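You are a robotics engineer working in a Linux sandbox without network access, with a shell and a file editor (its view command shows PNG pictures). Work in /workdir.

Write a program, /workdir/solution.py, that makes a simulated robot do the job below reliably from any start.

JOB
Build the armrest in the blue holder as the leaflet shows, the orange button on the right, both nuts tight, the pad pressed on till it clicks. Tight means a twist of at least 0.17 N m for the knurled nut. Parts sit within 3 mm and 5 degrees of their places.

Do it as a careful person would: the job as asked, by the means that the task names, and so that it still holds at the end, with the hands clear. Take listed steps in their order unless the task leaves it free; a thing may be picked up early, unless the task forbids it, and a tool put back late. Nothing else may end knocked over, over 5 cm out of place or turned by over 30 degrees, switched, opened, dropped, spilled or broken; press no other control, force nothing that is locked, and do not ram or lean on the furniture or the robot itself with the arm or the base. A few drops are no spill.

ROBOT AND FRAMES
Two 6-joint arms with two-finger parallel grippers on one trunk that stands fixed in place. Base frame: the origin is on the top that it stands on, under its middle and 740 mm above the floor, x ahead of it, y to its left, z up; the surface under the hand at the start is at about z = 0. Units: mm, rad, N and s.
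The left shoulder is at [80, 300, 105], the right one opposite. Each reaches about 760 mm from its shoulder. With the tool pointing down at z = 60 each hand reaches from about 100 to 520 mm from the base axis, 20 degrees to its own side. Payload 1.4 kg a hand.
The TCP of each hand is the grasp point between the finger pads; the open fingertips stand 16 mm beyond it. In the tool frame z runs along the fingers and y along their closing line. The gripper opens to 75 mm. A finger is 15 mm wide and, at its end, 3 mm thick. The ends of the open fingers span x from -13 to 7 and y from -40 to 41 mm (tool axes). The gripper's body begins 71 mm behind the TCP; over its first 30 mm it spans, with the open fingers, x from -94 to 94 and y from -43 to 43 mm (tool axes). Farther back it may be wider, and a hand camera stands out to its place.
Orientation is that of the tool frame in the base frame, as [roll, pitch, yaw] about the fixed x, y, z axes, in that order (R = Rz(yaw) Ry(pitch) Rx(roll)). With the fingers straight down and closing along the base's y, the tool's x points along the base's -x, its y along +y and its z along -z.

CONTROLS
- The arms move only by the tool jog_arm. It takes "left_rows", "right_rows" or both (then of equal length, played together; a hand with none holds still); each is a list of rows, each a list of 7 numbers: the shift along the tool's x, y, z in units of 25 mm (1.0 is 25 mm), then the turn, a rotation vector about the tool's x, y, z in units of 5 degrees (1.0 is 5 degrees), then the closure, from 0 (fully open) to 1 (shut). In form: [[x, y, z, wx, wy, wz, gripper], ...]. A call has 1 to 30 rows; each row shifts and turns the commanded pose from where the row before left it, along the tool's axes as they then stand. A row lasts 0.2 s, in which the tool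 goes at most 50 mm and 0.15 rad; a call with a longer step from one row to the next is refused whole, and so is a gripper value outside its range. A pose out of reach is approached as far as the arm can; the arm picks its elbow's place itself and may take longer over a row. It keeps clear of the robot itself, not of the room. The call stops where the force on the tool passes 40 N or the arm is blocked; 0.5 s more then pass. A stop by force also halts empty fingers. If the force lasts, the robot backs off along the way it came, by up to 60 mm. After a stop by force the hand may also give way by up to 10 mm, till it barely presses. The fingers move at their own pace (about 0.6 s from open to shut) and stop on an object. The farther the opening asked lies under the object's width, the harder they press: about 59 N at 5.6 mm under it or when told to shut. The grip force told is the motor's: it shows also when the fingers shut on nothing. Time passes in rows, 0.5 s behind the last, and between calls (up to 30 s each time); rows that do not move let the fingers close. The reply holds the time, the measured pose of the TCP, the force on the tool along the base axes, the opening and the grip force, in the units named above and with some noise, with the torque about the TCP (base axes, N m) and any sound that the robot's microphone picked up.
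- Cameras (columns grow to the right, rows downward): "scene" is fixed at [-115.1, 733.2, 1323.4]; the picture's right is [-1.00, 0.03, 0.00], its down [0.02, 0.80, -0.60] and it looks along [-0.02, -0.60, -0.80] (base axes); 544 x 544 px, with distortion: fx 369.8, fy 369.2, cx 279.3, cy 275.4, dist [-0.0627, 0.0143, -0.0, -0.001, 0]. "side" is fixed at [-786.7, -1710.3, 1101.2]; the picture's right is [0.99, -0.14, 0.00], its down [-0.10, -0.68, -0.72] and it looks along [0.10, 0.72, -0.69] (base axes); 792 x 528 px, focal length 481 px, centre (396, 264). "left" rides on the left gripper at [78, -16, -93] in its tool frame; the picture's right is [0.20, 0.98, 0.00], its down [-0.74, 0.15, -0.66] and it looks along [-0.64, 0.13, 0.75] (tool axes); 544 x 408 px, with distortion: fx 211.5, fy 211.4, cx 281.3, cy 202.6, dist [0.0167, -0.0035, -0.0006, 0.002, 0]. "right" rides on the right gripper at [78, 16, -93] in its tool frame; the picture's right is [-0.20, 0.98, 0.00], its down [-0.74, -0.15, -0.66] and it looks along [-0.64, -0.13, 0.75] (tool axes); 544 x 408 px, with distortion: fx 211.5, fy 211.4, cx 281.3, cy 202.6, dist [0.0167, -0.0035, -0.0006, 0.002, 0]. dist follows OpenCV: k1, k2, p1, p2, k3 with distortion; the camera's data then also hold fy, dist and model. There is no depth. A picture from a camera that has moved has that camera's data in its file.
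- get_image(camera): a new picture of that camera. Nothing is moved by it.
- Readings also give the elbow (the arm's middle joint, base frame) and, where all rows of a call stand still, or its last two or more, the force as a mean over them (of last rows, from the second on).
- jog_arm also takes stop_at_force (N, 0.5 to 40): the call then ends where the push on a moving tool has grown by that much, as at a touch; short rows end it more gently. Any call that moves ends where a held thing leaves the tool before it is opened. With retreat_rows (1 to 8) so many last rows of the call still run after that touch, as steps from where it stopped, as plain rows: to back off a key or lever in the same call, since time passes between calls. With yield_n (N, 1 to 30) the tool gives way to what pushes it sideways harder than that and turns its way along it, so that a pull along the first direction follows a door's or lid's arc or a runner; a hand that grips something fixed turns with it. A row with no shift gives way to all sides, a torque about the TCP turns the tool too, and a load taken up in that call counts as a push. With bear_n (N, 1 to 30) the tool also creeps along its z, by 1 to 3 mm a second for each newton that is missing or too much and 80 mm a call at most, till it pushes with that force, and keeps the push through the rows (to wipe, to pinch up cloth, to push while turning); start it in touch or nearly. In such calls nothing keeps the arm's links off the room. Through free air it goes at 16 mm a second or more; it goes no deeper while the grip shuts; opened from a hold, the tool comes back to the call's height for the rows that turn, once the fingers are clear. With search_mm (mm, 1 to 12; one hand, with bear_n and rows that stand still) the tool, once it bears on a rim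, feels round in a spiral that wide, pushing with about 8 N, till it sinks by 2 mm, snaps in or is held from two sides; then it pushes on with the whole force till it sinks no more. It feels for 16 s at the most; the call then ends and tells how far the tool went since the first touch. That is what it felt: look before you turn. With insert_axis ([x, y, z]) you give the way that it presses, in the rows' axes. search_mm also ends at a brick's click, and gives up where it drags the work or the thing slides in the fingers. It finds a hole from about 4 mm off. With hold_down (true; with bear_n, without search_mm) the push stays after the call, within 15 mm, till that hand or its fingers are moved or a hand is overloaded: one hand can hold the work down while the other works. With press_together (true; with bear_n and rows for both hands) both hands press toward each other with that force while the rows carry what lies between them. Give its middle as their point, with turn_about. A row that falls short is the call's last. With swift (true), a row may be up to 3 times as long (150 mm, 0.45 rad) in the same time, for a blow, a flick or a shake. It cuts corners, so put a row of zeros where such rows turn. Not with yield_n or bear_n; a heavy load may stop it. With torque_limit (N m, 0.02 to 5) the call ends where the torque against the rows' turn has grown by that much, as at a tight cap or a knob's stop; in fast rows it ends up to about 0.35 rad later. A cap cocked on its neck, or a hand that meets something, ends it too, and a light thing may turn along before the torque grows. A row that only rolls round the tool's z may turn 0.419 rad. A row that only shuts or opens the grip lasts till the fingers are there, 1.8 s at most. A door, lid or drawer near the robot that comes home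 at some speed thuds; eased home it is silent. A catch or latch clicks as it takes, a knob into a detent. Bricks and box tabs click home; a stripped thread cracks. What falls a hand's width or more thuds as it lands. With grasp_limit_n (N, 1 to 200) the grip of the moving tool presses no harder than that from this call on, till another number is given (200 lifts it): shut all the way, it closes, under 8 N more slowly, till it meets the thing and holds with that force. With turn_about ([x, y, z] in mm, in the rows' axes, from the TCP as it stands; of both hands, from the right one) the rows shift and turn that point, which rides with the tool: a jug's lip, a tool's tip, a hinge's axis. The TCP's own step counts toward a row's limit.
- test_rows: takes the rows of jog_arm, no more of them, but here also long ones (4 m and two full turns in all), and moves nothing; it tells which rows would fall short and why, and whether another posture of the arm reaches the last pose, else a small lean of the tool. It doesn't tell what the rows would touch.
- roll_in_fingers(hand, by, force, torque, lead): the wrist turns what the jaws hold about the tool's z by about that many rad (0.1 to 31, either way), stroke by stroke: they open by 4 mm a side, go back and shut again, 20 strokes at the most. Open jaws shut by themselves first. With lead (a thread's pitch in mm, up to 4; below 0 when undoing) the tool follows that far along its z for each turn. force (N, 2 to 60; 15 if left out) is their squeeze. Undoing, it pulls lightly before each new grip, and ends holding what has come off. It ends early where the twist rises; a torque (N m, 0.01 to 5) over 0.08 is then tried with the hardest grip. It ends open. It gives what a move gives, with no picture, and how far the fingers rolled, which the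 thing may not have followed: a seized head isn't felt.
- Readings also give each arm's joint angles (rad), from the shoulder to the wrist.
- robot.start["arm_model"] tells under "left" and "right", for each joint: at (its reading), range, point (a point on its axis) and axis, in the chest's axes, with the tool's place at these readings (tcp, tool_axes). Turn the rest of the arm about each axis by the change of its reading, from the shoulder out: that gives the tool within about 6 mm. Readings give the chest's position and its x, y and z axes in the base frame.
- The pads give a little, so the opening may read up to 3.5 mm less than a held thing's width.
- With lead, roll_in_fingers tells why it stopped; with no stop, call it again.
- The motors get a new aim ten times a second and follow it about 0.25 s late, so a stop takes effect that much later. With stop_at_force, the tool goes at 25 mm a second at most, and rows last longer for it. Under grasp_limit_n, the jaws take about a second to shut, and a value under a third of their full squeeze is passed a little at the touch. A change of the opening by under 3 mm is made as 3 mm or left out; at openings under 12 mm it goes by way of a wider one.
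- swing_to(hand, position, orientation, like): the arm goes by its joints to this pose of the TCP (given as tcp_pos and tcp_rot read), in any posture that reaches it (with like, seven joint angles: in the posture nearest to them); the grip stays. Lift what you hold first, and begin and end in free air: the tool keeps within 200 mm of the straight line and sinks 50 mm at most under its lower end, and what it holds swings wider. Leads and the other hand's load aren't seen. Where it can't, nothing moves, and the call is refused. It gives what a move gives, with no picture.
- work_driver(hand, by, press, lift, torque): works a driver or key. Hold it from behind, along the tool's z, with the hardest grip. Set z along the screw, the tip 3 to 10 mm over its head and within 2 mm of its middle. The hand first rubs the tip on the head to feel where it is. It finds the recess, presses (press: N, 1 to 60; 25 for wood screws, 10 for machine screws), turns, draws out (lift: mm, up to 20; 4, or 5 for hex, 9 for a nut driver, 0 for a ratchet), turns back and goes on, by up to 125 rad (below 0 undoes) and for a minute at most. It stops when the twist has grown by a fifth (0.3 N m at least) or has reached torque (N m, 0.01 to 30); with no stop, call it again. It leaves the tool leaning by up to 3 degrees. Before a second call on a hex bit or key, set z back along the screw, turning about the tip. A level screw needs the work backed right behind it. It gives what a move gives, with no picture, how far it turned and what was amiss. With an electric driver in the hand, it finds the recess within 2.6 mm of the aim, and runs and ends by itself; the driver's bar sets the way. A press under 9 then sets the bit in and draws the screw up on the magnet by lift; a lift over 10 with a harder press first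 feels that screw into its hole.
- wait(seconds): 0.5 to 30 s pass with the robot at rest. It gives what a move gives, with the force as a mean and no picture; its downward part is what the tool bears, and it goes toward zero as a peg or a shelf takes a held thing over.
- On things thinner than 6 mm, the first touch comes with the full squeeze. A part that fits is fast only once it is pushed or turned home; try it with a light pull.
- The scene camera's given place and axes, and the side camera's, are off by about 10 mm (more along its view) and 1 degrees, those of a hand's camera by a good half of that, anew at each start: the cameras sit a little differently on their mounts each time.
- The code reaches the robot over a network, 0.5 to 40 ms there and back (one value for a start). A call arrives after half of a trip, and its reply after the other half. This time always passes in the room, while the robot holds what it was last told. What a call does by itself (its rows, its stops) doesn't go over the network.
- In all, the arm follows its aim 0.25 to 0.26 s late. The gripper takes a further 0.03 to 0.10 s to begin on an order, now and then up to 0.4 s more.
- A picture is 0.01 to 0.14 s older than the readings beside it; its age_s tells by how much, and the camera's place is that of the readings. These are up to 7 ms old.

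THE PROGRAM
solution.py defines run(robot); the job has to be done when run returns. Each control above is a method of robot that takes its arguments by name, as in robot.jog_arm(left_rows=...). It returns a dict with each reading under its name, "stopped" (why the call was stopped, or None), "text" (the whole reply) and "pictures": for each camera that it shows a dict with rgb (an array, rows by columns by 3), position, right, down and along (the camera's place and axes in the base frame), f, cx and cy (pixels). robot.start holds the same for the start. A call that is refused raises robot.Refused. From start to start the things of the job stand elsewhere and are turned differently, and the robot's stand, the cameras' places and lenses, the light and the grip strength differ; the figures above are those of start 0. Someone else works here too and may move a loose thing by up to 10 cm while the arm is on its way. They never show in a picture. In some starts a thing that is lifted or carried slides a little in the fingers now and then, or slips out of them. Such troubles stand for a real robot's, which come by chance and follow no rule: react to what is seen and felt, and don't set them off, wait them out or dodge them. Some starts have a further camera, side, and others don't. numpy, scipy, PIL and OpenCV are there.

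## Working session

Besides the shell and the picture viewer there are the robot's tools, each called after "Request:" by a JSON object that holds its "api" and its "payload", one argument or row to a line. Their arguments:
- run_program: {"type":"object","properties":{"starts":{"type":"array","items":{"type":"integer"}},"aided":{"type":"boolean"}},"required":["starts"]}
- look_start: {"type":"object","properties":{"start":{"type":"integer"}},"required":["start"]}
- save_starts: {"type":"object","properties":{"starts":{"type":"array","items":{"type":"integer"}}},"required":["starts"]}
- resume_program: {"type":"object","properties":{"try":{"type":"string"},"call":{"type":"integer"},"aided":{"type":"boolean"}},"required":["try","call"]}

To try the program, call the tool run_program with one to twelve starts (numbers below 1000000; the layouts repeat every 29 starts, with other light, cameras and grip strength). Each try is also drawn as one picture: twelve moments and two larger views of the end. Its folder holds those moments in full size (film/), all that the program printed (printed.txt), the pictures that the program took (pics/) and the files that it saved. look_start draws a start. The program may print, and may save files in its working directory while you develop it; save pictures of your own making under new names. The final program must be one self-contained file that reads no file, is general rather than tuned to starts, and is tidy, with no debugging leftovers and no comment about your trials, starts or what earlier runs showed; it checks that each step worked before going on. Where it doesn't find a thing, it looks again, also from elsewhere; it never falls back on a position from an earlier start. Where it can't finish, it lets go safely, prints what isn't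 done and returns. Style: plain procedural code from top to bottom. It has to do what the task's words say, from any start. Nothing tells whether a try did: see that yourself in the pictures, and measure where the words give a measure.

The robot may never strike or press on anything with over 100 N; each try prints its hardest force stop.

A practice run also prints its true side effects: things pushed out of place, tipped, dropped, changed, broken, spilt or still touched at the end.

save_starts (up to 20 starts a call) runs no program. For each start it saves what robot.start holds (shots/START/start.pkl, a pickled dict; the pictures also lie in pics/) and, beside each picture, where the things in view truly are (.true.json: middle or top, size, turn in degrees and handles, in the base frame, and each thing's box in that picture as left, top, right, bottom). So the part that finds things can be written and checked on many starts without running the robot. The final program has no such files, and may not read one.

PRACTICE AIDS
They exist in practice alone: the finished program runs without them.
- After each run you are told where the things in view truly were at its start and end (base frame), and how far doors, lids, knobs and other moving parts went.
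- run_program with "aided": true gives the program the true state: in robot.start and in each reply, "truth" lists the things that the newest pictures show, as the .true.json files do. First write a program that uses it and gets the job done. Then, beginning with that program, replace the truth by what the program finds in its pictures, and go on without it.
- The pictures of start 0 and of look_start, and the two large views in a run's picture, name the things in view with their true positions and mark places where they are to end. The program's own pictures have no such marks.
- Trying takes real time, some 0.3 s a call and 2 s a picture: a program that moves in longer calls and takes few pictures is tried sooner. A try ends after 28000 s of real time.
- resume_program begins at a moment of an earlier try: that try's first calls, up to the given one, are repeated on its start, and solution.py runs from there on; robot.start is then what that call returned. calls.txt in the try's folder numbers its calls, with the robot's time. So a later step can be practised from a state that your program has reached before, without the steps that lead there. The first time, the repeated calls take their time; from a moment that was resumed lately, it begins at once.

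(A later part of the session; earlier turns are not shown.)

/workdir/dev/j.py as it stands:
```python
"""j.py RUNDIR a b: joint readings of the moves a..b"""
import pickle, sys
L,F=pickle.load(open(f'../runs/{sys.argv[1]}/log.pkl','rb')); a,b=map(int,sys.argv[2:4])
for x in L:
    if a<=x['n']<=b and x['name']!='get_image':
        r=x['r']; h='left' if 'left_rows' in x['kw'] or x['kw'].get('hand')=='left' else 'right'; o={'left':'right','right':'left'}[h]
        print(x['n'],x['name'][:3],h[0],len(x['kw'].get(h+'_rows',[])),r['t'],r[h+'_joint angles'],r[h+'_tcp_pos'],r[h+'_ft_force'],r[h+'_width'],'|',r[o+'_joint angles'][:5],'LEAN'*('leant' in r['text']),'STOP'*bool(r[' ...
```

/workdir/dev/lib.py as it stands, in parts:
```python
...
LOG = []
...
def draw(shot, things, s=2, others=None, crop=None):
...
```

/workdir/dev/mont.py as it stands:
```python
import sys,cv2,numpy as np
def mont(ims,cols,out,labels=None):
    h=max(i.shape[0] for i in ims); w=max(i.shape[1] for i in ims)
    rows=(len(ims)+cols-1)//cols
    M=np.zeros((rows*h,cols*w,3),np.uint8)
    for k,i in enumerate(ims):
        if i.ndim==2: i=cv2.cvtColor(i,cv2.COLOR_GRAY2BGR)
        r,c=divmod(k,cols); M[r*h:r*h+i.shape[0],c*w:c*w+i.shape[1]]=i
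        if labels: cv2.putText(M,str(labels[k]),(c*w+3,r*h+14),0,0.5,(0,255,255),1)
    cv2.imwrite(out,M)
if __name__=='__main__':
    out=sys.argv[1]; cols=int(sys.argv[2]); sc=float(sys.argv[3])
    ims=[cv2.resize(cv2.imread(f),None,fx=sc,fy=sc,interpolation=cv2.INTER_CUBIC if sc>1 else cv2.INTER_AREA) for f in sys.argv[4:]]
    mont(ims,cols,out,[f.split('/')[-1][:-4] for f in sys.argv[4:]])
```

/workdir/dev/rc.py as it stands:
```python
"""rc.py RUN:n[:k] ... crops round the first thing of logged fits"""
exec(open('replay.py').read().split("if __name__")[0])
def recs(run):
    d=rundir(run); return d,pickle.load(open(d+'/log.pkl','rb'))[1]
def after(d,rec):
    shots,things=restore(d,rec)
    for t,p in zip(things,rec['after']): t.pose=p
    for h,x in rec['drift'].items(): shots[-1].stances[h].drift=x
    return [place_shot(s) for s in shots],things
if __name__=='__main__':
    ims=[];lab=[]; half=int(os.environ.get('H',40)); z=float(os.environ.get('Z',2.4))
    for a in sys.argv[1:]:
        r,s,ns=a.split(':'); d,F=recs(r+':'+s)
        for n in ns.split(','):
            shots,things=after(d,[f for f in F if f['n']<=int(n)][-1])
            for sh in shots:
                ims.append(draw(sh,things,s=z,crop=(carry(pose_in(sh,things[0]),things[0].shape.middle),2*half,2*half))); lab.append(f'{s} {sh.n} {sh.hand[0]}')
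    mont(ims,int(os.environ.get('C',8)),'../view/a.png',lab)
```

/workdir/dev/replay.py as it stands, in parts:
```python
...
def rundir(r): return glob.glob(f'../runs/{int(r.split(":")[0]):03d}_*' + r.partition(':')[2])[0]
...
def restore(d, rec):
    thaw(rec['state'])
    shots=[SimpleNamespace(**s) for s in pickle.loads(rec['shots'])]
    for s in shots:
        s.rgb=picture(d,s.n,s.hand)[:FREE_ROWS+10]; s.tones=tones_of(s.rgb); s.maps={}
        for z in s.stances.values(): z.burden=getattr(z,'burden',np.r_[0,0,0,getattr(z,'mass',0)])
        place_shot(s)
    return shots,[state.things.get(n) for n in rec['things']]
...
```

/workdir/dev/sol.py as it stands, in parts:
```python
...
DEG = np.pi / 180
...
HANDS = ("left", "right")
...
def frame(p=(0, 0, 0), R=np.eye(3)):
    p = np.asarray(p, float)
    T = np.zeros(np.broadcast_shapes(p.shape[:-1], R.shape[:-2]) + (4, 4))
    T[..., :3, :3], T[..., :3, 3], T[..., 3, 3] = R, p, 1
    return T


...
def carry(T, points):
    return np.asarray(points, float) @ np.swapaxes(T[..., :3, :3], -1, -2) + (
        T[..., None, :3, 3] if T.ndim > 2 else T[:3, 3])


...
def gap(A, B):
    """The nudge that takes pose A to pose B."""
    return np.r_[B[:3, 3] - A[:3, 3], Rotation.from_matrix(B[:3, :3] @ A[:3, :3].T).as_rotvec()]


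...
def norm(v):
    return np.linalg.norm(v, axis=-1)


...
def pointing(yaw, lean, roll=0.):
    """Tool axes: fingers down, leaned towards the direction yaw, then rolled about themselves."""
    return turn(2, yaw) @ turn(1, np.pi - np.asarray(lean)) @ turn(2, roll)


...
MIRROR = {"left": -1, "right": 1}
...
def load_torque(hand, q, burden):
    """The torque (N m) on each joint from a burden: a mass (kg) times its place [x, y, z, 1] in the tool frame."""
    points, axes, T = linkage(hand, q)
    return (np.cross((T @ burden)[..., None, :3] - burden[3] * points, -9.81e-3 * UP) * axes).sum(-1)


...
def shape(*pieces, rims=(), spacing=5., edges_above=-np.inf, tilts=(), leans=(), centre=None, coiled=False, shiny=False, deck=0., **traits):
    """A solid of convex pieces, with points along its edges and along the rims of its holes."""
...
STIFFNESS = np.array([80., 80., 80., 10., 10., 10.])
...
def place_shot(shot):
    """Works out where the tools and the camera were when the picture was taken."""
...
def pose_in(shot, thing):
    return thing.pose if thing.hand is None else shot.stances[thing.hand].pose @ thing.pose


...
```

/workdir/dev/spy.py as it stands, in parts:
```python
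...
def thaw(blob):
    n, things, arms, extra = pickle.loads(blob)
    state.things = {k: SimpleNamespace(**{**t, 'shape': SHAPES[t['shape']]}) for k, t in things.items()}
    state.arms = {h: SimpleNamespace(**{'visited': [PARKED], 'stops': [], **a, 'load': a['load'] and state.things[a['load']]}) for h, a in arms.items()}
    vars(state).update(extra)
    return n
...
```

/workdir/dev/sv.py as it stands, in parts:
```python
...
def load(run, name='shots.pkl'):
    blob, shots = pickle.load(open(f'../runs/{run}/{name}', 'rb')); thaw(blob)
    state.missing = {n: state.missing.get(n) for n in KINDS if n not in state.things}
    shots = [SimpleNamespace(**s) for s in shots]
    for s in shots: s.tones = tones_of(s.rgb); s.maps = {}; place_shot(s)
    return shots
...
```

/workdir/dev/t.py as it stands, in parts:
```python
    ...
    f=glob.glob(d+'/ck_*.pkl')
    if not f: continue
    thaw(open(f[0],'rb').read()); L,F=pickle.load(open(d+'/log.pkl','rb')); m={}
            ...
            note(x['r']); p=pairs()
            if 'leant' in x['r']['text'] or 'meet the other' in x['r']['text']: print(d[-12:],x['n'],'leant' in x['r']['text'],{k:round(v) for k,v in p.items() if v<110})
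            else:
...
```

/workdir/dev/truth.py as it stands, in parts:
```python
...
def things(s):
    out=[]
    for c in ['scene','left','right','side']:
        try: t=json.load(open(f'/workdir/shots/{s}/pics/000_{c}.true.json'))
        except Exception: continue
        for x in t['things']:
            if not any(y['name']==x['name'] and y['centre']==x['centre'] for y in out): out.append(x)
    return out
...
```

```bash
cd /workdir/dev; sed -i "s|    if not f: continue|    if not f or not glob.glob(d+'/log.pkl'): continue|; s|print(d\[-12:\],x\['n'\],'leant' in x\['r'\]\['text'\],|print(d[-12:],x['n'],[l[4:70] for l in x['r']['text'].split('\\\\n') if 'leant' in l], [(h[0],np.array(x['r'][h+'_joint angles'])[[0,1,3,4,5,6]],x['r'][h+'_tcp_pos']) for h in HANDS if h+'_rows' in x['kw']],|" t.py; OPENBLAS_NUM_THREADS=1 python t.py | sed 's/array//; s/ on something, up to//' | cut -c1-230
```

```text
031_start116 407 ['right forearm leant 13 N'] [('r', ([ 1.26, -0.32,  2.53,  0.27,  2.21, -1.07]), [265.7, -87.4, 98.3])] {}
031_start117 561 ['right forearm leant 16 N'] [('r', ([ 1.14, -0.31,  2.43,  0.85,  2.23,  1.81]), [217.5, -118.8, 53.0])] {}
031_start117 567 ['right forearm leant 7 N'] [('r', ([-0.38, -0.36,  1.6 ,  1.21,  1.51, -0.57]), [301.4, -411.3, 279.1])] {}
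031_start117 740 ['right forearm leant 9 N'] [('r', ([ 1.03, -0.1 ,  2.1 ,  1.2 ,  1.57,  0.9 ]), [132.8, -110.4, 82.2])] {}
031_start117 804 ['right forearm leant 10 N'] [('r', ([ 0.69, -0.16,  2.18,  1.27,  1.53,  1.56]), [174.4, -139.5, 78.5])] {}
031_start117 806 ['right forearm leant 8 N'] [('r', ([ 0.95, -0.42,  2.32,  1.22,  1.5 , -1.48]), [183.0, -184.4, 81.3])] {}
031_start117 808 ['right forearm leant 9 N'] [('r', ([ 0.85, -0.29,  2.38,  0.92,  1.04, -1.18]), [155.3, -116.7, 49.2])] {}
031_start117 810 ['right forearm leant 9 N'] [('r', ([ 1.14, -0.29,  2.44,  0.63,  1.64, -0.59]), [188.3, -103.4, 38.1])] {}
031_start117 831 ['right forearm leant 5 N'] [('r', ([ 1.18, -0.17,  2.07,  1.29,  1.61, -1.45]), [185.3, -125.2, 105.3])] {}
031_start117 843 ['right forearm leant 6 N'] [('r', ([-0.92, -0.4 ,  1.28,  1.22,  1.57,  0.01]), [214.1, -500.0, 392.2])] {}
031_start122 277 ['left forearm leant 21 N'] [('l', ([ 0.43, -0.48,  2.47,  1.11,  1.5 ,  1.58]), [179.1, 183.2, 59.4])] {}
031_start122 279 ['left forearm leant 22 N'] [('l', ([ 1.01, -0.38,  2.26,  1.08,  1.17, -0.41]), [110.9, 125.9, 93.9])] {}
031_start122 503 ['right forearm leant 15 N'] [('r', ([ 1.32,  0.49,  1.47,  0.83,  1.8 , -0.85]), [237.3, 114.3, 75.7])] {'UW': 103}
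031_start122 507 ['right forearm leant 12 N'] [('r', ([0.94, 0.3 , 1.8 , 0.55, 1.61, 1.55]), [298.3, 86.6, 72.6])] {}
031_start127 994 ['right forearm leant 7 N'] [('r', ([ 0.34, -0.07,  1.8 ,  1.36,  1.48,  0.27]), [261.6, -200.9, 149.1])] {}
032_start140 6 ['left forearm leant 39 N'] [('l', ([-0.32, -0.11,  1.52,  1.49,  1.38,  1.03]), [326.2, 316.1, 237.8])] {}
032_start140 8 ['left forearm leant 21 N'] [('l', ([ 0.01, -0.15,  1.62,  1.39,  1.78,  1.87]), [357.7, 291.7, 216.7])] {}
041_start149 84 ['right forearm leant 5 N'] [('r', ([1.44, 0.36, 1.16, 1.27, 2.08, 1.01]), [165.1, 105.1, 195.3])] {'FH': 83, 'HU': 79, 'FW': 58, 'UW': 59, 'FF': 100}
041_start149 86 ['right forearm leant 5 N'] [('r', ([1.43, 0.4 , 1.22, 1.18, 2.07, 0.97]), [169.0, 116.0, 165.1])] {'FH': 84, 'HU': 73, 'FW': 62, 'UW': 54, 'FF': 88, 'FU': 93}
HH [21, 24, 26, 27, 27, 27, 28, 28]
HW [66, 71, 74, 78, 78, 86, 86, 87]
FH [73, 80, 82, 88, 91, 92, 99, 103]
HU [45, 51, 51, 52, 58, 59, 62, 64]
WW [106, 119, 124, 128, 130, 131, 131, 135]
FW [55, 74, 87, 88, 90, 92, 92, 93]
UW [21, 27, 36, 45, 47, 49, 56, 62]
FF [73, 78, 87, 88, 92, 93, 99, 104]
FU [54, 63, 77, 78, 83, 87, 95, 106]
UU [231, 233, 233, 235, 244, 245, 245, 249]
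{'HU': 1, 'UW': 105}
{'HH': 35, 'HW': 70, 'FH': 59, 'HU': 14, 'WW': 108, 'FW': 44, 'UW': 34, 'FF': 56, 'FU': 54}
{'FH': 52, 'HU': 36, 'FW': 69, 'UW': 87}
{'FH': 93, 'HU': 99}
```

```bash
cd /workdir/dev; cat > t.py <<'E'
exec(open('sol.py').read()); exec(open('lib.py').read()); exec(open('spy.py').read())
np.set_printoptions(precision=3)
for d,a,b in (('041_start148',94,114),('041_start152',170,176)):
  thaw(open(f'../runs/{d}/ck_survey.pkl','rb').read())
  for x in pickle.load(open(f'../runs/{d}/lags.pkl','rb')):
    if a<=x['n']<=b: print(x['n'],x['motors'],x['command']-x['motors'],x['lag'][-2:],-load_torque(x['hand'],x['motors'],x['burden'])/STIFFNESS, x['burden'])
E
OPENBLAS_NUM_THREADS=1 python t.py; cd ..; python -c "
from PIL import Image
import glob
fs=sorted(glob.glob('runs/041_start148/film/*')); print(fs)
"
```

```text
94 [ 0.758  1.233  0.641 -0.481  1.025  0.097] [ 0.001  0.002  0.002 -0.021 -0.001  0.001] [0.019 1.   ] [-0. -0. -0. -0. -0. -0.] [0. 0. 0. 0.]
96 [ 0.752  1.224  0.503 -0.339  1.03   0.098] [-0.003 -0.024 -0.054 -0.11   0.002  0.015] [0.02 1.  ] [-0.001 -0.048 -0.031 -0.115  0.013  0.014] [56.51  15.4   -4.265  0.55 ]
98 [ 0.891  1.12   0.813 -0.536  1.257  0.08 ] [-0.005 -0.101  0.003 -0.18   0.033  0.001] [0.019 1.087] [-0.001 -0.049 -0.033 -0.128  0.01   0.015] [56.528 15.471 -3.516  0.55 ]
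108 [-0.641  0.242  2.309 -1.192  0.672  0.146] [-0.005 -0.017 -0.005 -0.083 -0.001  0.001] [0.023 1.145] [ 0.    -0.028 -0.024 -0.088  0.018  0.013] [56.593 14.667 -4.951  0.55 ]
110 [-0.642  0.31   2.334 -1.305  0.665  0.159] [-0.008 -0.015 -0.004 -0.119 -0.002  0.029] [0.02  1.147] [ 0.    -0.028 -0.023 -0.087  0.02   0.012] [56.569 14.652 -5.573  0.55 ]
112 [-0.644  0.329  2.339 -1.339  0.663  0.172] [-0.004  0.003 -0.002 -0.017 -0.004  0.006] [0.02  1.142] [-0. -0. -0. -0. -0. -0.] [0. 0. 0. 0.]
114 [-0.754  0.298  2.452 -1.435  0.59   0.202] [ 0.    -0.034  0.018 -0.01  -0.042  0.013] [0.02  1.142] [-0. -0. -0. -0. -0. -0.] [0. 0. 0. 0.]
173 [-0.981 -0.568  1.713  1.283  1.547 -0.036] [-0.003 -0.    -0.019 -0.017  0.014  0.02 ] [0.046 1.   ] [-0. -0. -0. -0. -0. -0.] [0. 0. 0. 0.]
174 [ 0.877  0.09   1.803  0.3    0.946 -0.349] [ 0.002 -0.061 -0.048 -0.08  -0.042  0.   ] [0.036 1.08 ] [-0.    -0.03  -0.029 -0.095 -0.019 -0.012] [ 31.902 -15.367  18.318   0.55 ]
176 [ 0.878  0.092  1.877  0.22   0.944 -0.345] [ 0.002 -0.014 -0.014 -0.124 -0.043 -0.001] [0.035 1.077] [-0.    -0.03  -0.029 -0.095 -0.019 -0.012] [ 31.893 -15.383  18.323   0.55 ]
['runs/041_start148/film/00_0s.png', 'runs/041_start148/film/01_17s.png', 'runs/041_start148/film/02_48s.png', 'runs/041_start148/film/03_77s.png', 'runs/041_start148/film/04_131s.png', 'runs/041_start148/film/05_160s.png', 'runs/041_start148/film/06_205s.png', 'runs/041_start148/film/07_244s.png', 'runs/041_start148/film/08_304s.png', 'runs/041_start148/film/09_382s.png', 'runs/041_start148/film/10_468s.png', 'runs/041_start148/film/11_528s.png']
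```

```bash
cd /workdir/dev; cat > t.py <<'E'
exec(open('sol.py').read()); exec(open('lib.py').read()); exec(open('spy.py').read())
import glob
rd=lambda r,h: frame(r[h+'_tcp_pos'],Rotation.from_euler('xyz',r[h+'_tcp_rot']).as_matrix())
for d in sorted(glob.glob('../runs/041*')+glob.glob('../runs/032*')):
    L,F=pickle.load(open(d+'/log.pkl','rb')); C={}; out=[]; prev={}
    for x in L:
        r=x['r']
        if x['name']=='swing_to': C[x['kw']['hand']]=frame(x['kw']['position'],Rotation.from_euler('xyz',x['kw']['orientation']).as_matrix())
        if x['name']!='jog_arm': continue
        for h in HANDS:
            if h not in C: C[h]=None
            if h+'_rows' in x['kw']:
                if C[h] is None: C[h]=frame((397.8,-MIRROR[h]*293.5,117),pointing(0,0))
                for w in x['kw'][h+'_rows']: C[h]=C[h]@frame(np.array(w[:3])*25,Rotation.from_rotvec(np.array(w[3:6])*5*DEG).as_matrix())
                g=gap(rd(r,h),C[h]); e=(round(norm(g[:3])),round(float(norm(g[3:])),2),x['n'],len(x['kw'][h+'_rows']),'B' if r['stopped'] and 'blocked' in r['stopped'] else '')
                out.append(e)
                if r['stopped'] or 'out of reach' in r['text']: C[h]=rd(r,h)
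    print(d[-12:],sorted(out)[-4:],[e for e in out if e[-1]])
E
OPENBLAS_NUM_THREADS=1 python t.py | tr -d "'" | cut -c1-250
```

```text
032_start118 [(18, 0.05, 90, 10, ), (21, 0.03, 169, 28, ), (22, 0.03, 45, 7, ), (27, 0.05, 153, 15, )] []
032_start121 [(33, 0.14, 150, 2, ), (33, 0.14, 199, 2, ), (36, 0.14, 250, 7, ), (36, 0.17, 252, 12, )] []
032_start123 [(51, 0.21, 138, 2, ), (52, 0.21, 180, 3, ), (52, 0.22, 117, 2, ), (53, 0.21, 140, 3, )] []
032_start125 [(42, 0.13, 95, 2, ), (51, 0.2, 115, 30, ), (53, 0.24, 1093, 4, ), (80, 0.37, 1094, 4, )] []
032_start139 [(46, 0.15, 129, 2, ), (57, 0.25, 938, 4, ), (85, 0.39, 939, 4, ), (301, 0.49, 782, 19, )] []
032_start140 [(84, 0.04, 18, 12, ), (87, 0.07, 26, 4, ), (117, 0.13, 6, 8, ), (537, 1.47, 58, 30, )] []
041_start146 [(54, 0.2, 216, 4, ), (56, 0.23, 821, 5, ), (84, 0.37, 822, 5, ), (105, 0.47, 823, 5, )] []
041_start147 [(40, 0.14, 95, 4, ), (60, 0.22, 1164, 5, ), (86, 0.36, 1165, 5, ), (105, 0.46, 1166, 5, )] []
041_start148 [(104, 0.27, 100, 3, B), (105, 0.28, 98, 5, ), (111, 0.31, 105, 30, B), (128, 0.28, 103, 4, B)] [(104, 0.27, 100, 3, B), (128, 0.28, 103, 4, B), (111, 0.31, 105, 30, B)]
041_start149 [(44, 0.19, 717, 21, ), (63, 0.24, 744, 5, ), (89, 0.37, 745, 5, ), (108, 0.47, 746, 5, )] []
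041_start151 [(26, 0.08, 252, 3, ), (27, 0.04, 212, 4, ), (30, 0.05, 73, 20, ), (48, 0.13, 89, 7, )] []
041_start152 [(55, 0.22, 235, 4, ), (75, 0.34, 1026, 5, ), (94, 0.44, 1027, 5, ), (241, 1.09, 346, 22, )] []
```

```bash
cd /workdir/dev; python j.py 041_start151 218 226; python j.py 041_start151 281 290;  cd ../runs; for d in 041*; do echo $d $(awk '/^move|Trying again/{f=1} /guide/&&f{f=0; gsub(/\[/," "); gsub(/nut/,""); printf "%s %.0f; ", substr($2,1,3), $5}' $d/log.txt); done; grep -h "press" 041*/log.txt | cut -c1-100
```

```text
218 jog r 26 415.3 [1.021, 0.546, 0.0, 0.586, 1.189, 1.196, -0.389] [280.9, 148.0, 298.7] [-3.5, -2.2, -6.0] 39.6 | [-1.004, -0.574, 0.0, 1.721, 1.37]  
220 jog r 4 416.7 [1.021, 0.545, 0.0, 0.59, 1.187, 1.178, -0.398] [278.9, 149.1, 299.2] [-1.6, -1.3, 0.1] 39.6 | [-1.004, -0.574, 0.0, 1.721, 1.37]  
221 jog r 4 418.0 [1.023, 0.545, 0.0, 0.621, 1.171, 1.178, -0.396] [279.5, 150.7, 291.5] [-0.3, 0.4, -0.4] 39.6 | [-1.004, -0.574, 0.0, 1.721, 1.37]  
223 jog l 26 424.7 [1.775, -0.829, 0.0, 2.546, 1.141, 2.658, -0.351] [195.9, 194.9, 163.2] [-1.5, -1.4, 2.8] 74.8 | [1.012, 0.532, 0.0, 0.621, 1.192]  
226 jog r 4 428.4 [1.007, 0.625, 0.0, 0.396, 1.316, 1.201, -0.415] [287.0, 140.6, 305.5] [-4.7, -5.5, -6.3] 39.8 | [1.777, -0.833, 0.0, 2.548, 1.141]  
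281 jog r 3 478.0 [0.962, 0.11, 0.0, 1.59, 0.159, 0.998, -0.223] [277.7, 154.5, 291.8] [-0.7, -0.6, -5.6] 39.8 | [1.489, -0.665, 0.0, 2.087, 1.393]  
282 jog l 19 485.4 [-1.014, -0.553, 0.0, 1.717, 1.367, 1.567, 0.01] [158.4, 456.1, 259.8] [0.2, -0.9, -4.5] 74.8 | [0.962, 0.108, 0.0, 1.587, 0.161]  
283 jog r 3 486.6 [0.955, 0.117, 0.0, 1.478, 0.26, 0.995, -0.229] [279.3, 151.9, 318.6] [-5.3, -4.3, -7.1] 39.8 | [-1.009, -0.552, 0.0, 1.714, 1.367]  
285 jog r 5 488.1 [0.953, 0.119, 0.0, 1.567, 0.188, 0.998, -0.225] [281.8, 152.9, 292.5] [0.0, 1.6, 2.3] 39.8 | [-1.009, -0.552, 0.0, 1.714, 1.367]  
287 jog l 26 494.7 [1.772, -0.902, 0.0, 2.452, 1.164, 2.55, -0.403] [188.2, 189.4, 178.6] [1.6, 0.3, 2.5] 74.8 | [0.941, 0.127, 0.0, 1.574, 0.183]  
289 jog l 19 500.0 [1.389, -0.817, 0.0, 2.115, 1.29, 2.541, 0.846] [199.2, 198.2, 228.2] [-0.7, -1.0, 3.6] 74.8 | [0.941, 0.127, 0.0, 1.574, 0.182]  
041_start146 bra -42; bra -42; sle -125; col -86; but -33; spr -17; cov -46; fir -15; sec -17; pad -28;
041_start147 bra -42; sle -129; col -87; but -36; but -35; but -33; spr -21; cov -51; fir -18; sec -14; pad -29;
041_start148
041_start149 bra -42; sle -127; col -88; but -32; spr -20; cov -47; fir -20; sec -14; pad -28;
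041_start151 bra -46; sle -129; col -75; col -82; col -78;
041_start152 bra -48; bra -45; bra -47; sle -128; col -86; but -34; spr -20; cov -43; fir -14; sec -18; pad -25;
  press 0 [2.0, -2.1, 2.6] [ 0.23 -0.12 -0.88] 0
  press 12 [0.7, -0.2, 10.5] [-1.59  0.57 -3.69] 0
  press 19 [-0.6, 0.8, 14.4] [-3.12  1.61 -5.95] 0
  press 25 [1.3, -3.4, 23.1] [ -3.49   1.71 -11.93] 1
  press 0 [-0.4, 1.0, 1.2] [ 0.55 -0.02 -0.77] 0
  press 12 [0.9, -0.3, 11.1] [-1.03 -1.26 -3.05] 0
  press 19 [-1.3, -1.6, 12.6] [-1.08 -1.13 -7.21] 0
  press 25 [-0.5, 0.9, 19.5] [ -2.18  -1.51 -10.63] 1
  press 0 [1.7, 0.4, 1.4] [-0.41 -0.01 -1.24] 0
  press 12 [1.5, 2.3, 13.9] [-0.39 -1.56 -3.62] 0
  press 19 [-1.3, -0.7, 14.3] [ 0.02 -2.22 -7.63] 0
  press 25 [-0.3, 0.6, 19.7] [ -0.31  -3.23 -11.58] 1
  press 0 [1.3, -1.0, 3.2] [ 0.27  0.65 -1.36] 0
  press 12 [0.9, -0.5, 11.0] [-1.69  1.12 -4.29] 0
  press 19 [0.2, 0.1, 17.1] [-2.73  1.12 -8.05] 0
  press 25 [0.5, -0.2, 19.2] [ -4.29   1.84 -11.96] 1
```

```bash
cd /workdir/runs; awk '/checkpoint sleeve /,/checkpoint column /' 041_start152/log.txt | grep -v "guide\|holes" | cut -c1-190; echo; awk '/checkpoint column /,/checkpoint first_nut_held/' 041_start147/log.txt | cut -c1-150 | head -120
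```

```text
== checkpoint sleeve call 324 t 508.4 cpu 187
  inspect column left 3 [588.78 324.94  18.19] 86 False 0.76
move column left 19.9 56.0 [251.22 458.86  13.01] [-0.97  0.    0.26]
  pick column [  0.78 800.07] [1.03 1.7  0.37 0.06 0.03 0.23] 334
  pick column [  0.79 700.26] [1.29 1.76 0.96 0.05 0.24 0.13] 338
  width 56.0 [ 1.04  0.17 -4.2  -0.01 -0.    0.01]
  in hand 0.78 [-0.13 -0.56 -1.86  0.25  0.74 -0.49] 345
   STOP 346 stopped in row 6 (left hand): the held thing left the tool; the commanded pose is now the measured one
Trying again: the left arm was stopped on its way.
Trying again: the column has slipped out of the fingers.
  column     205  | [565 351  18] y98 t86 c0.57 s0.74 m0.36 | [565 351  18] y-82 t86 c0.57 s0.72 m0.35 | [512 351  68] y-81 t0 c0.34 s0.25 m0.09
  inspect column left 3 [564.95 350.77  18.44] 86 False 0.72
move column left 20.2 56.0 [310.9  267.76  13.01] [-0.98  0.    0.17]
  pick column [  0.71 708.43] [ 0.76 -0.35  0.93  0.12 -0.41  0.37] 366
  pick column [  0.73 691.51] [ 1.88  0.16  0.38  0.13 -0.11  0.12] 368
  width 56.0 [-0.48 -0.15  0.99  0.   -0.    0.01]
  in hand 0.79 [-0.46 -0.48 -1.11 -0.11  0.15 -0.4 ] 375
  in hand 0.74 [-0.21  0.1  -0.22  0.17  0.25  0.02] 377
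  on table [-2.37  0.31 -0.42  0.    0.   -0.  ]
  inspect column left 3 [294.04 331.75  18.24] 86 False 0.79
move column left 8.7 56.0 [271.28 335.38   0.  ] [ 0.87  0.   -0.5 ]
  pick column [   0.77 1110.09] [ 0.   -0.81  0.42 -0.21 -0.18 -0.19] 390
  pick column [   0.78 1166.11] [ 0.29 -1.38  1.22 -0.33 -0.29 -0.21] 392
  width 55.7 [ 0.12  0.19  0.26 -0.   -0.   -0.  ]
  in hand 0.8 [ 0.18 -0.07  0.   -0.06 -0.16  0.13] 396
   STOP 398 stopped in row 8 (left hand): the held thing left the tool; the commanded pose is now the measured one
Trying again: the left arm was stopped on its way.
Trying again: the column has slipped out of the fingers.
  column     233  | [296 246  18] y-24 t86 c0.57 s0.75 m0.37 | [296 246  18] y156 t86 c0.57 s0.73 m0.35 | [307 246  67] y-84 t0 c0.30 s0.15 m0.04
  inspect column left 3 [295.57 246.03  17.97] 86 False 0.76
move column left 14.6 56.0 [333.63 448.36  13.01] [ 1.  0. -0.]
  pick column [   0.8 1106. ] [ 0.37  0.84 -0.06  0.07  0.05  0.13] 417
  pick column [   0.81 1155.98] [0.54 0.41 0.21 0.11 0.08 0.06] 419
  width 56.0 [-0.43 -0.88  0.07 -0.    0.   -0.01]
  in hand 0.83 [-0.07 -0.24  0.24 -0.16  0.14  0.26] 423
  in hand 0.83 [ 0.   -0.08  0.12  0.04  0.08  0.02] 425
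  on table [-0.43 -1.07 -0.8  -0.    0.    0.  ]
  inspect column left 3 [270.1  470.49  18.07] 86 False 0.79
move column left 10.8 56.0 [143.72 111.01   0.  ] [ 0.71  0.   -0.71]
  pick column [   0.77 1111.52] [-0.31  1.15  1.02 -0.06 -0.15  0.02] 438
  pick column [  0.74 846.49] [-0.12  0.2   1.89 -0.13 -0.39 -0.12] 440
  width 55.7 [-0.87 -0.51 -0.3  -0.    0.   -0.  ]
  in hand 0.87 [-0.12  0.05 -0.15  0.15 -0.44 -0.09] 444
  in hand 0.8 [-2.04 -0.05  0.7  -0.11 -2.97  0.04] 447
  on table [ 2.96 -0.18  0.91 -0.   -0.02 -0.  ]
  inspect column left 3 [140.84 110.4   67.44] 0 False 0.8
move column right 4.5 40.0 None [-0.77  0.   -0.64]
  pick column [  0.83 751.21] [-0.25 -0.41  0.08 -0.22 -0.33  0.27] 464
  pick column [  0.83 724.04] [-0.52 -0.83  0.25 -0.21 -0.38  0.23] 466
  width 39.7 [ 0.32 -0.59  0.26 -0.01  0.01  0.  ]
  in hand 0.73 [ 0.68  0.36  0.23 -0.31 -0.08  0.19] 471
== checkpoint column_held call 471 t 842.1 cpu 282
  in hand 0.8 [ 0.96  0.55 -0.77 -0.24  0.19  0.07] 473
  seated column [0.11 0.19 0.17] [   0.83 1171.87]
== checkpoint column call 505 t 878.1 cpu 289

== checkpoint column call 290 t 540.4 cpu 157
  button     161  | [ 346 -214   19] y107 t0 c0.48 s0.84 m0.40 | [ 345 -212   29] y17 t162L c0.46 s0.37 m0.15 | [ 346 -212   13] y-171 t79 c0.53 s0.28
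  inspect button right 3 [ 346.41 -214.41   18.64] 0 False 0.84
move button right 4.3 28.0 None [-0.77  0.   -0.64]
  pick button [  0.9  181.64] [ 0.57 -0.51 -0.02 -0.01  0.   -0.01] 299
  pick button [  0.79 210.83] [ 0.55 -0.56 -0.42 -0.02 -0.01 -0.01] 301
  width 26.4 [ 1.6  -1.13  0.82 -0.   -0.01  0.  ]
  in hand 0.9 [-1.67 -0.21 -0.02  0.12  0.78 -0.25] 305
== checkpoint button_held call 305 t 579.8 cpu 166
  in hand 0.91 [-0.07 -0.03  0.16 -0.01  0.04 -0.09] 307
  guide button [ -0.5  -1.5 -35.6  -0.1   0.2   0.4] [[0.92, 0.87], [0.93, 0.8]] 311
  guide button [ -0.   -0.6 -25.5   0.3  -0.4   1. ] [[0.91, 0.85], [0.92, 0.79]] 314
  guide button [  0.7  -0.4 -16.   -0.   -0.1   1.1] [[0.92, 0.91], [0.91, 0.77]] 317
  guide button [ -1.4  -0.4 -15.8  -0.4   1.9  -0. ] [[0.92, 0.91], [0.87, 0.78]] 320
  guide button [ -0.6  -0.6 -16.   -0.2   0.2   0.6] [[0.92, 0.89], [0.89, 0.82]] 323
  guide button [ -0.9  -0.5 -16.1  -0.4   2.3  -0.4] [[0.92, 0.88], [0.9, 0.79]] 326
  guide button [ -0.5  -0.6 -16.5  -0.5   0.2  -0.2] [[0.92, 0.88], [0.9, 0.81]] 329
  guide button [ -1.3  -0.5 -16.9  -1.    1.7   0.3] [[0.93, 0.87], [0.91, 0.79]] 332
  guide button [ -1.5  -0.9 -17.1  -0.8   0.5   0. ] [[0.91, 0.86], [0.9, 0.82]] 335
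  guide button [ -1.6  -0.8 -17.   -0.9   1.6   0.1] [[0.93, 0.89], [0.91, 0.81]] 338
  guide button [ -1.6  -1.  -16.9  -0.5   0.3   0. ] [[0.92, 0.85], [0.9, 0.82]] 341
  guide button [ -1.7  -0.8 -16.8  -0.8   1.8   0.1] [[0.92, 0.87], [0.91, 0.81]] 344
  guide button [ -2.3  -1.6 -24.   -0.6   0.1   0.2] [[0.9, 0.86], [0.92, 0.79]] 348
  guide button [ -1.   -0.1 -25.7  -0.6   0.5   0.1] [[0.91, 0.84], [0.91, 0.79]] 351
  guide button [ -0.5  -1.  -16.4  -0.    0.1  -0.8] [[0.93, 0.87], [0.89, 0.8]] 354
  guide button [ -1.7  -0.8 -16.3  -0.2   2.1  -0.4] [[0.93, 0.87], [0.9, 0.79]] 357
  guide button [ -1.3  -0.9 -16.5  -0.2   0.5   0.2] [[0.92, 0.86], [0.9, 0.8]] 360
  guide button [ -1.7  -0.9 -16.6  -0.4   2.1  -0.6] [[0.92, 0.86], [0.9, 0.79]] 363
  guide button [ -1.7  -0.9 -16.6  -0.3   0.3   0.2] [[0.92, 0.87], [0.9, 0.79]] 366
  guide button [ -1.9  -0.9 -16.7  -0.6   2.1  -0.7] [[0.92, 0.86], [0.9, 0.78]] 369
  guide button [ -1.8  -1.  -16.9  -0.5   0.4   0. ] [[0.92, 0.86], [0.91, 0.8]] 372
  guide button [ -1.9  -0.9 -16.8  -0.7   1.9   0.3] [[0.93, 0.85], [0.92, 0.78]] 375
  guide button [ -1.9  -1.1 -16.9  -0.5   0.6  -0.1] [[0.93, 0.85], [0.9, 0.8]] 378
  guide button [ -1.8  -0.9 -16.8  -0.6   1.7  -0. ] [[0.93, 0.86], [0.9, 0.79]] 381
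  guide button [ -1.5  -1.  -23.1  -0.8   0.3  -0. ] [[0.89, 0.82], [0.91, 0.78]] 385
  guide button [ -1.1  -1.5 -23.2  -0.6   0.5  -0.9] [[0.88, 0.79], [0.91, 0.8]] 388
  guide button [ -1.   -1.1 -16.3   0.    0.3  -1.1] [[0.93, 0.84], [0.91, 0.79]] 391
  guide button [ -1.7  -0.8 -16.4  -0.    2.   -0.5] [[0.93, 0.86], [0.9, 0.74]] 394
  guide button [ -1.5  -1.  -16.7  -0.2   0.4  -0.1] [[0.93, 0.85], [0.9, 0.78]] 397
  guide button [ -1.9  -0.9 -16.9  -0.7   2.    0.2] [[0.93, 0.86], [0.91, 0.77]] 400
  guide button [ -1.9  -1.3 -17.2  -0.8   0.4  -0.2] [[0.92, 0.83], [0.91, 0.77]] 403
  guide button [ -1.7  -0.9 -16.7  -0.3   1.2  -0.4] [[0.92, 0.84], [0.9, 0.78]] 406
  guide button [ -2.   -0.9 -16.8  -0.4   2.   -0.4] [[0.93, 0.87], [0.91, 0.79]] 409
  guide button [ -2.   -1.1 -17.   -0.6   0.5   0.6] [[0.92, 0.84], [0.9, 0.77]] 412
  guide button [ -2.1  -1.1 -17.4  -1.1   2.2  -0.1] [[0.92, 0.81], [0.91, 0.78]] 415
  guide button [ -1.6  -1.3 -17.3  -0.8   0.   -0.2] [[0.93, 0.81], [0.92, 0.8]] 418
Trying again: the button does not go onto the column.
  in hand 0.89 [ 1.16  0.16 -1.13  0.06  0.54 -0.03] 421
  in hand 0.9 [ 0.41  0.04 -0.36 -0.02  0.84  0.05] 425
  guide button [ -0.3   0.  -34.6   0.3  -0.1   0.7] [[0.89, 0.89], [0.93, 0.82]] 429
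  guide button [ -0.2  -0.5 -23.7   0.4  -0.4   0.9] [[0.89, 0.89], [0.88, 0.81]] 432
  guide button [ -0.6  -0.7 -16.6   0.3  -0.3   0.8] [[0.91, 0.89], [0.87, 0.81]] 435
  guide button [ -1.3  -0.5 -16.6   0.1   1.8  -0.3] [[0.92, 0.87], [0.87, 0.82]] 438
  guide button [ -1.1  -0.6 -16.9   0.1   0.2  -0.3] [[0.92, 0.89], [0.86, 0.83]] 441
  guide button [ -1.2  -0.4 -17.1  -0.1   1.5  -0.3] [[0.91, 0.9], [0.88, 0.8]] 444
  guide button [ -0.9  -0.6 -17.5  -0.3  -0.   -0.2] [[0.88, 0.87], [0.86, 0.83]] 447
  guide button [ -1.2  -0.5 -17.6  -0.7   1.6  -0. ] [[0.9, 0.88], [0.87, 0.81]] 450
  guide button [ -1.2  -0.8 -17.9  -0.7   0.1   0.1] [[0.89, 0.9], [0.87, 0.77]] 453
  guide button [ -1.3  -0.7 -18.   -1.1   1.5  -0.1] [[0.9, 0.93], [0.87, 0.82]] 456
  guide button [ -1.1  -0.6 -17.4  -0.2   0.2   0.1] [[0.89, 0.9], [0.87, 0.83]] 459
  guide button [ -1.2  -0.5 -17.6  -0.6   2.3  -0.7] [[0.9, 0.9], [0.88, 0.82]] 462
  guide button [ -1.1  -1.  -23.8  -0.3   0.2  -0.2] [[0.87, 0.89], [0.87, 0.8]] 466
  guide button [ -0.1   0.9 -25.1  -0.3   0.8  -0.4] [[0.87, 0.9], [0.88, 0.81]] 469
  guide button [ -0.7  -0.9 -19.3  -0.8   0.7  -0.7] [[0.9, 0.9], [0.87, 0.82]] 472
  guide button [ -1.2  -0.5 -16.9   0.5   0.5  -0. ] [[0.9, 0.9], [0.86, 0.82]] 475
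  guide button [ -1.5  -0.7 -17.3  -0.2   1.7   0.2] [[0.9, 0.91], [0.88, 0.81]] 478
  guide button [ -1.3  -0.8 -17.6  -0.4   0.3   0.2] [[0.89, 0.93], [0.87, 0.81]] 481
  guide button [ -1.6  -0.7 -17.8  -0.7   2.1  -0.4] [[0.91, 0.93], [0.88, 0.83]] 484
  guide button [ -1.3  -0.9 -17.7  -0.6   0.4   0.1] [[0.89, 0.94], [0.87, 0.83]] 487
  guide button [ -1.4  -0.8 -17.7  -0.4   1.7  -0.4] [[0.89, 0.89], [0.88, 0.8]] 490
  guide button [ -1.3  -0.8 -17.8  -0.6   0.8   0.1] [[0.9, 0.93], [0.88, 0.82]] 493
  guide button [ -1.3  -0.8 -17.7  -0.5   1.7  -0.3] [[0.89, 0.93], [0.88, 0.81]] 496
  guide button [ -1.3  -0.8 -17.7  -0.3   0.4   0.5] [[0.89, 0.92], [0.87, 0.82]] 499
  guide button [ -1.8  -0.9 -24.   -0.9   2.   -0.6] [[0.89, 0.88], [0.89, 0.81]] 503
  guide button [ -1.3  -0.5 -22.5   0.3  -0.2  -0.5] [[0.87, 0.89], [0.88, 0.82]] 506
  guide button [ -0.9  -0.9 -17.9  -0.3   0.1  -0.2] [[0.89, 0.88], [0.88, 0.82]] 509
  guide button [ -1.3  -0.8 -17.9  -0.6   1.7  -0.3] [[0.89, 0.91], [0.89, 0.77]] 512
  guide button [ -1.1  -0.9 -18.1  -0.8   0.4   0.1] [[0.88, 0.92], [0.87, 0.82]] 515
  guide button [ -1.6  -0.8 -17.8  -0.4   1.6  -0. ] [[0.89, 0.92], [0.89, 0.8]] 518
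  guide button [ -0.3  -1.  -17.9  -0.7   0.4  -0.1] [[0.88, 0.92], [0.88, 0.81]] 521
  guide button [ -0.9  -0.9 -18.   -0.9   1.7  -0.3] [[0.89, 0.92], [0.87, 0.81]] 524
  guide button [ -1.   -0.8 -17.7  -0.3   0.3  -0. ] [[0.88, 0.93], [0.88, 0.82]] 527
  guide button [ -1.5  -0.8 -17.7  -0.5   1.7  -0.2] [[0.9, 0.92], [0.87, 0.81]] 530
  guide button [ -0.9  -0.9 -17.7  -0.3   0.3  -0.1] [[0.9, 0.93], [0.89, 0.82]] 533
  guide button [ -1.2  -0.8 -17.8  -0.5   1.7  -0.2] [[0.9, 0.9], [0.89, 0.78]] 536
Trying again: the button does not go onto the column.
  in hand 0.9 [ 0.14  0.16 -0.27 -0.13 -0.65  0.21] 539
  in hand 0.89 [ 0.26  0.03 -0.3   0.05  0.1   0.01] 543
  guide button [ -0.6  -0.6 -32.6  -0.6   0.1   0.7] [[0.89, 0.84], [0.93, 0.79]] 547
  guide button [ -0.2  -0.8 -24.8  -0.   -0.2   0.7] [[0.87, 0.89], [0.9, 0.79]] 550
  guide button [ -0.2  -0.2 -16.3  -0.2  -0.1   0.4] [[0.9, 0.88], [0.89, 0.79]] 553
  guide button [-0.2 -0.  -6.  -0.2  0.3 -0.5] [[0.93, 0.91], [0.86, 0.81]] 556
  guide button [-1.8 -0.1 -5.8 -0.2  0.6  0.2] [[0.93, 0.9], [0.83, 0.81]] 559
  seated button [ 0.28  0.59 -0.34] [  0.89 214.96]
== checkpoint button call 564 t 767.9 cpu 187
  spring     192  | [363 -50   6] y-110 t90 c0.50 s0.68 m0.29 | [361 -49   6] y-165 t0 c0.48 s0.50 m0.24
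  inspect spring right 3 [362.51 -49.58   5.54] 90 False 0.68
Trying again: no hand can take the spring to its seat.
  spring     201  | [363 -50   6] y22 t0 c0.56 s0.47 m0.26 | [365 -50   5] y-95 t90 c0.53 s0.57 m0.26
Trying again: the spring is not where it was.
  spring     211  | [363 -48   6] y79 t90 c0.46 s0.58 m0.23 | [363 -49   6] y-55 t0 c0.45 s0.47 m0.21 | [ 327 -156    6] y-67 t0L c0.34 s0.23 m0.02
  spring     216  | [364 -49   5] y-91 t90 c0.53 s0.63 m0.28 | [363 -49   6] y83 t0 c0.55 s0.44 m0.24
  inspect spring right 3 [363.78 -49.06   4.95] 90 False 0.63
move spring left 16.4 11.5 [252.39 324.6    5.4 ] [ 0. -1.  0.]
  pick spring [ 0.65 58.49] [ 0.59 -0.03  0.18 -0.    0.   -0.23] 610
  pick spring [ 0.63 65.77] [-0.94 -0.21  0.36 -0.    0.   -0.23] 612
  width 10.6 [-0.08 -0.99 -0.94 -0.   -0.    0.  ]
  in hand 0.84 [ 0.96  0.14  0.68 -0.03  0.02  0.02] 617
  in hand 0.66 [-0.28 -0.1   0.1   0.13  0.02 -0.26] 619
  on table [ 1.88 -0.01 -0.47  0.   -0.01 -0.  ]
  spring     224  | [254 320   5] y32 t0 c0.61 s0.45 m0.27 | [254 321   5] y-153 t90 c0.63 s0.48 m0.26
Trying again: the spring is not where it was.
  spring     227  | [254 321   6] y-156 t90 c0.64 s0.62 m0.34 | [253 321   6] y-82 t0 c0.66 s0.49 m0.32
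  spring     229  | [253 320   6] y69 t0 c0.57 s0.40 m0.23 | [254 322   5] y-180 t90 c0.55 s0.43 m0.20
Trying again: the spring is not where it was.
  spring     232  | [254 321   6] y-12 t0 c0.64 s0.63 m0.40 | [254 321   6] y23 t90 c0.65 s0.57 m0.32
  spring     234  | [254 321   5] y30 t90 c0.60 s0.61 m0.31 | [253 321   6] y112 t0 c0.63 s0.45 m0.29
  inspect spring left 3 [253.79 320.69   4.92] 90 False 0.61
move spring left 4.1 10.8 None [-1.    0.   -0.09]
  pick spring [ 0.67 60.54] [-0.12 -0.95  0.04 -0.   -0.   -0.12] 664
```

```bash
cd /workdir/dev; cat raw.py; cat replay.py | head -40; python j.py 041_start147 312 330; python j.py 041_start147 548 560
```

```text
"""raw.py RUNDIR n...: the pictures taken at or just before these call numbers"""
import sys,glob,os,cv2,re
from mont import mont
d='../runs/'+sys.argv[1]
L=[l for l in open(d+'/calls.txt') if 'get_image' in l]
ns=[int(re.match(r'\s*(\d+)',l).group(1)) for l in L]
files=sorted([f for f in glob.glob(d+'/pics/*.png') if int(os.path.basename(f).split('_')[0])>0], key=lambda f:int(os.path.basename(f).split('_')[0]))
P=dict(zip(ns[::-1],files[::-1])); ims=[];lab=[]
for a in sys.argv[2:]:
    n=max(k for k in P if k<=int(a)); ims.append(cv2.imread(P[n])[:300][::-1,::-1].copy()); lab.append(f'{n} {os.path.basename(P[n])}')
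mont(ims,3,'../view/a.png',lab)
"""replay.py RUN n1 n2 ...: overlays of the logged fits whose last picture has these call numbers"""
import sys, glob, os
src=open('sol.py').read(); exec(src); exec(open('lib.py').read()); exec(open('spy.py').read())
from mont import mont
def rundir(r): return glob.glob(f'../runs/{int(r.split(":")[0]):03d}_*' + r.partition(':')[2])[0]
_P={}
def picture(d, n, hand):
    if d not in _P:
        calls=[x['n'] for x in pickle.load(open(d+'/log.pkl','rb'))[0] if x['name']=='get_image']
        files=sorted([f for f in glob.glob(d+'/pics/*.png') if int(os.path.basename(f).split('_')[0])>0], key=lambda f:int(os.path.basename(f).split('_')[0]))
        _P[d]=dict(zip(calls[::-1],files[::-1]))
    assert hand in _P[d][n]
    return cv2.imread(_P[d][n])[:,:,::-1].copy()
def restore(d, rec):
    thaw(rec['state'])
    shots=[SimpleNamespace(**s) for s in pickle.loads(rec['shots'])]
    for s in shots:
        s.rgb=picture(d,s.n,s.hand)[:FREE_ROWS+10]; s.tones=tones_of(s.rgb); s.maps={}
        for z in s.stances.values(): z.burden=getattr(z,'burden',np.r_[0,0,0,getattr(z,'mass',0)])
        place_shot(s)
    return shots,[state.things.get(n) for n in rec['things']]
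if __name__=='__main__':
    d=rundir(sys.argv[1]); LOG,F=pickle.load(open(d+'/log.pkl','rb'))
    print([(f['n'],f['things'][0] if f['things'] else '') for f in F] if len(sys.argv)<3 else '')
    ims=[];lab=[]
    for n in sys.argv[2:]:
        rec=[f for f in F if f['n']==int(n.rstrip('br'))][-1]
        shots,things=restore(d,rec)
        if n[-1]=='r': _fit(shots,things,rec['spreads'],**rec['kw'])
        elif n[-1]!='b':
            for t,p in zip(things,rec['after']): t.pose=p
            for h,x in rec['drift'].items(): shots[-1].stances[h].drift=x
        for s in shots:
            place_shot(s); ims.append(draw(s,things,s=1.75)); lab.append(f'{n} {s.hand}')
    if ims: mont(ims,2,'../view/a.png',lab)
312 jog r 6 597.4 [0.689, -0.593, 0.0, 1.986, 0.874, 1.721, 0.131] [271.7, -150.2, 239.5] [0.7, 0.4, 5.0] 26.4 | [0.602, 0.195, 0.0, 1.979, -0.401]  
315 jog r 6 599.5 [0.688, -0.614, 0.0, 2.039, 0.836, 1.719, 0.131] [271.3, -150.7, 230.3] [0.0, 2.6, 4.8] 26.4 | [0.602, 0.195, 0.0, 1.979, -0.401]  
318 jog r 5 601.3 [0.674, -0.654, 0.0, 2.084, 0.791, 1.696, 0.098] [271.5, -151.9, 229.2] [-3.7, 1.5, 6.6] 26.2 | [0.602, 0.195, 0.0, 1.979, -0.403]  
321 jog r 3 602.8 [0.66, -0.628, 0.0, 2.053, 0.82, 1.674, 0.101] [271.9, -151.4, 229.5] [-3.6, 0.7, -4.5] 26.4 | [0.602, 0.195, 0.0, 1.979, -0.403]  
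324 jog r 5 604.6 [0.656, -0.667, 0.0, 2.093, 0.782, 1.663, 0.072] [271.6, -152.9, 228.9] [-2.7, 1.1, 7.8] 26.2 | [0.602, 0.195, 0.0, 1.981, -0.403]  
327 jog r 3 606.0 [0.637, -0.63, 0.0, 2.054, 0.819, 1.639, 0.079] [272.6, -152.2, 230.1] [-3.9, 1.1, -3.3] 26.2 | [0.602, 0.195, 0.0, 1.981, -0.403]  
330 jog r 5 607.8 [0.646, -0.663, 0.0, 2.087, 0.785, 1.651, 0.082] [271.8, -152.9, 230.0] [-0.1, -2.7, 8.3] 26.2 | [0.602, 0.195, 0.0, 1.981, -0.403]  
548 jog r 5 758.3 [0.813, -0.623, 0.0, 2.037, 0.829, 1.953, 0.318] [271.4, -148.5, 238.8] [1.4, 1.5, 3.5] 26.4 | [0.56, 0.265, 0.0, 2.091, -0.956]  
551 jog r 6 760.4 [0.812, -0.644, 0.0, 2.086, 0.796, 1.953, 0.314] [270.9, -149.9, 230.0] [-0.8, 0.9, 3.7] 26.4 | [0.56, 0.267, 0.0, 2.091, -0.956]  
554 jog r 5 762.2 [0.806, -0.665, 0.0, 2.138, 0.756, 1.944, 0.302] [270.8, -150.2, 220.1] [-1.9, 2.6, 3.9] 26.4 | [0.56, 0.267, 0.0, 2.091, -0.956]  
557 jog r 4 763.8 [0.817, -0.663, 0.0, 2.143, 0.747, 1.962, 0.312] [271.3, -149.2, 219.6] [-0.3, -1.5, 5.7] 26.4 | [0.56, 0.267, 0.0, 2.091, -0.956]  
560 jog r 3 765.1 [0.812, -0.665, 0.0, 2.143, 0.747, 1.96, 0.311] [272.1, -150.1, 219.6] [-0.7, 1.2, 1.8] 26.4 | [0.56, 0.267, 0.0, 2.093, -0.956]  
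```

```bash
cd /workdir/dev; cat > zoom.py <<'E'
"""zoom.py RUN:START size n...: enlarged crops round the first fitted thing, with (n) or without (np) the overlay"""
import sys
A=sys.argv; sys.argv=['x']; __name__='m'; exec(open('replay.py').read())
d=rundir(A[1]); LOG,F=pickle.load(open(d+'/log.pkl','rb')); size=int(A[2]); ims=[]; lab=[]
for n in A[3:]:
    rec=[f for f in F if f['n']<=int(n.rstrip('p'))][-1]; shots,things=restore(d,rec)
    for t,p in zip(things,rec['after']): t.pose=p
    for h,x in rec['drift'].items(): shots[-1].stances[h].drift=x
    for s in shots:
        place_shot(s); ims.append(draw(s,[] if n[-1]=='p' else things,s=400/size,crop=(carry(pose_in(s,things[0]),things[0].shape.middle),size,size))); lab.append(f'{rec["n"]} {s.hand}')
mont(ims,4,'../view/a.png',lab)
E
OPENBLAS_NUM_THREADS=1 python zoom.py 41:147 130 317p 344p 553p 344
```

```text
(no output)
```

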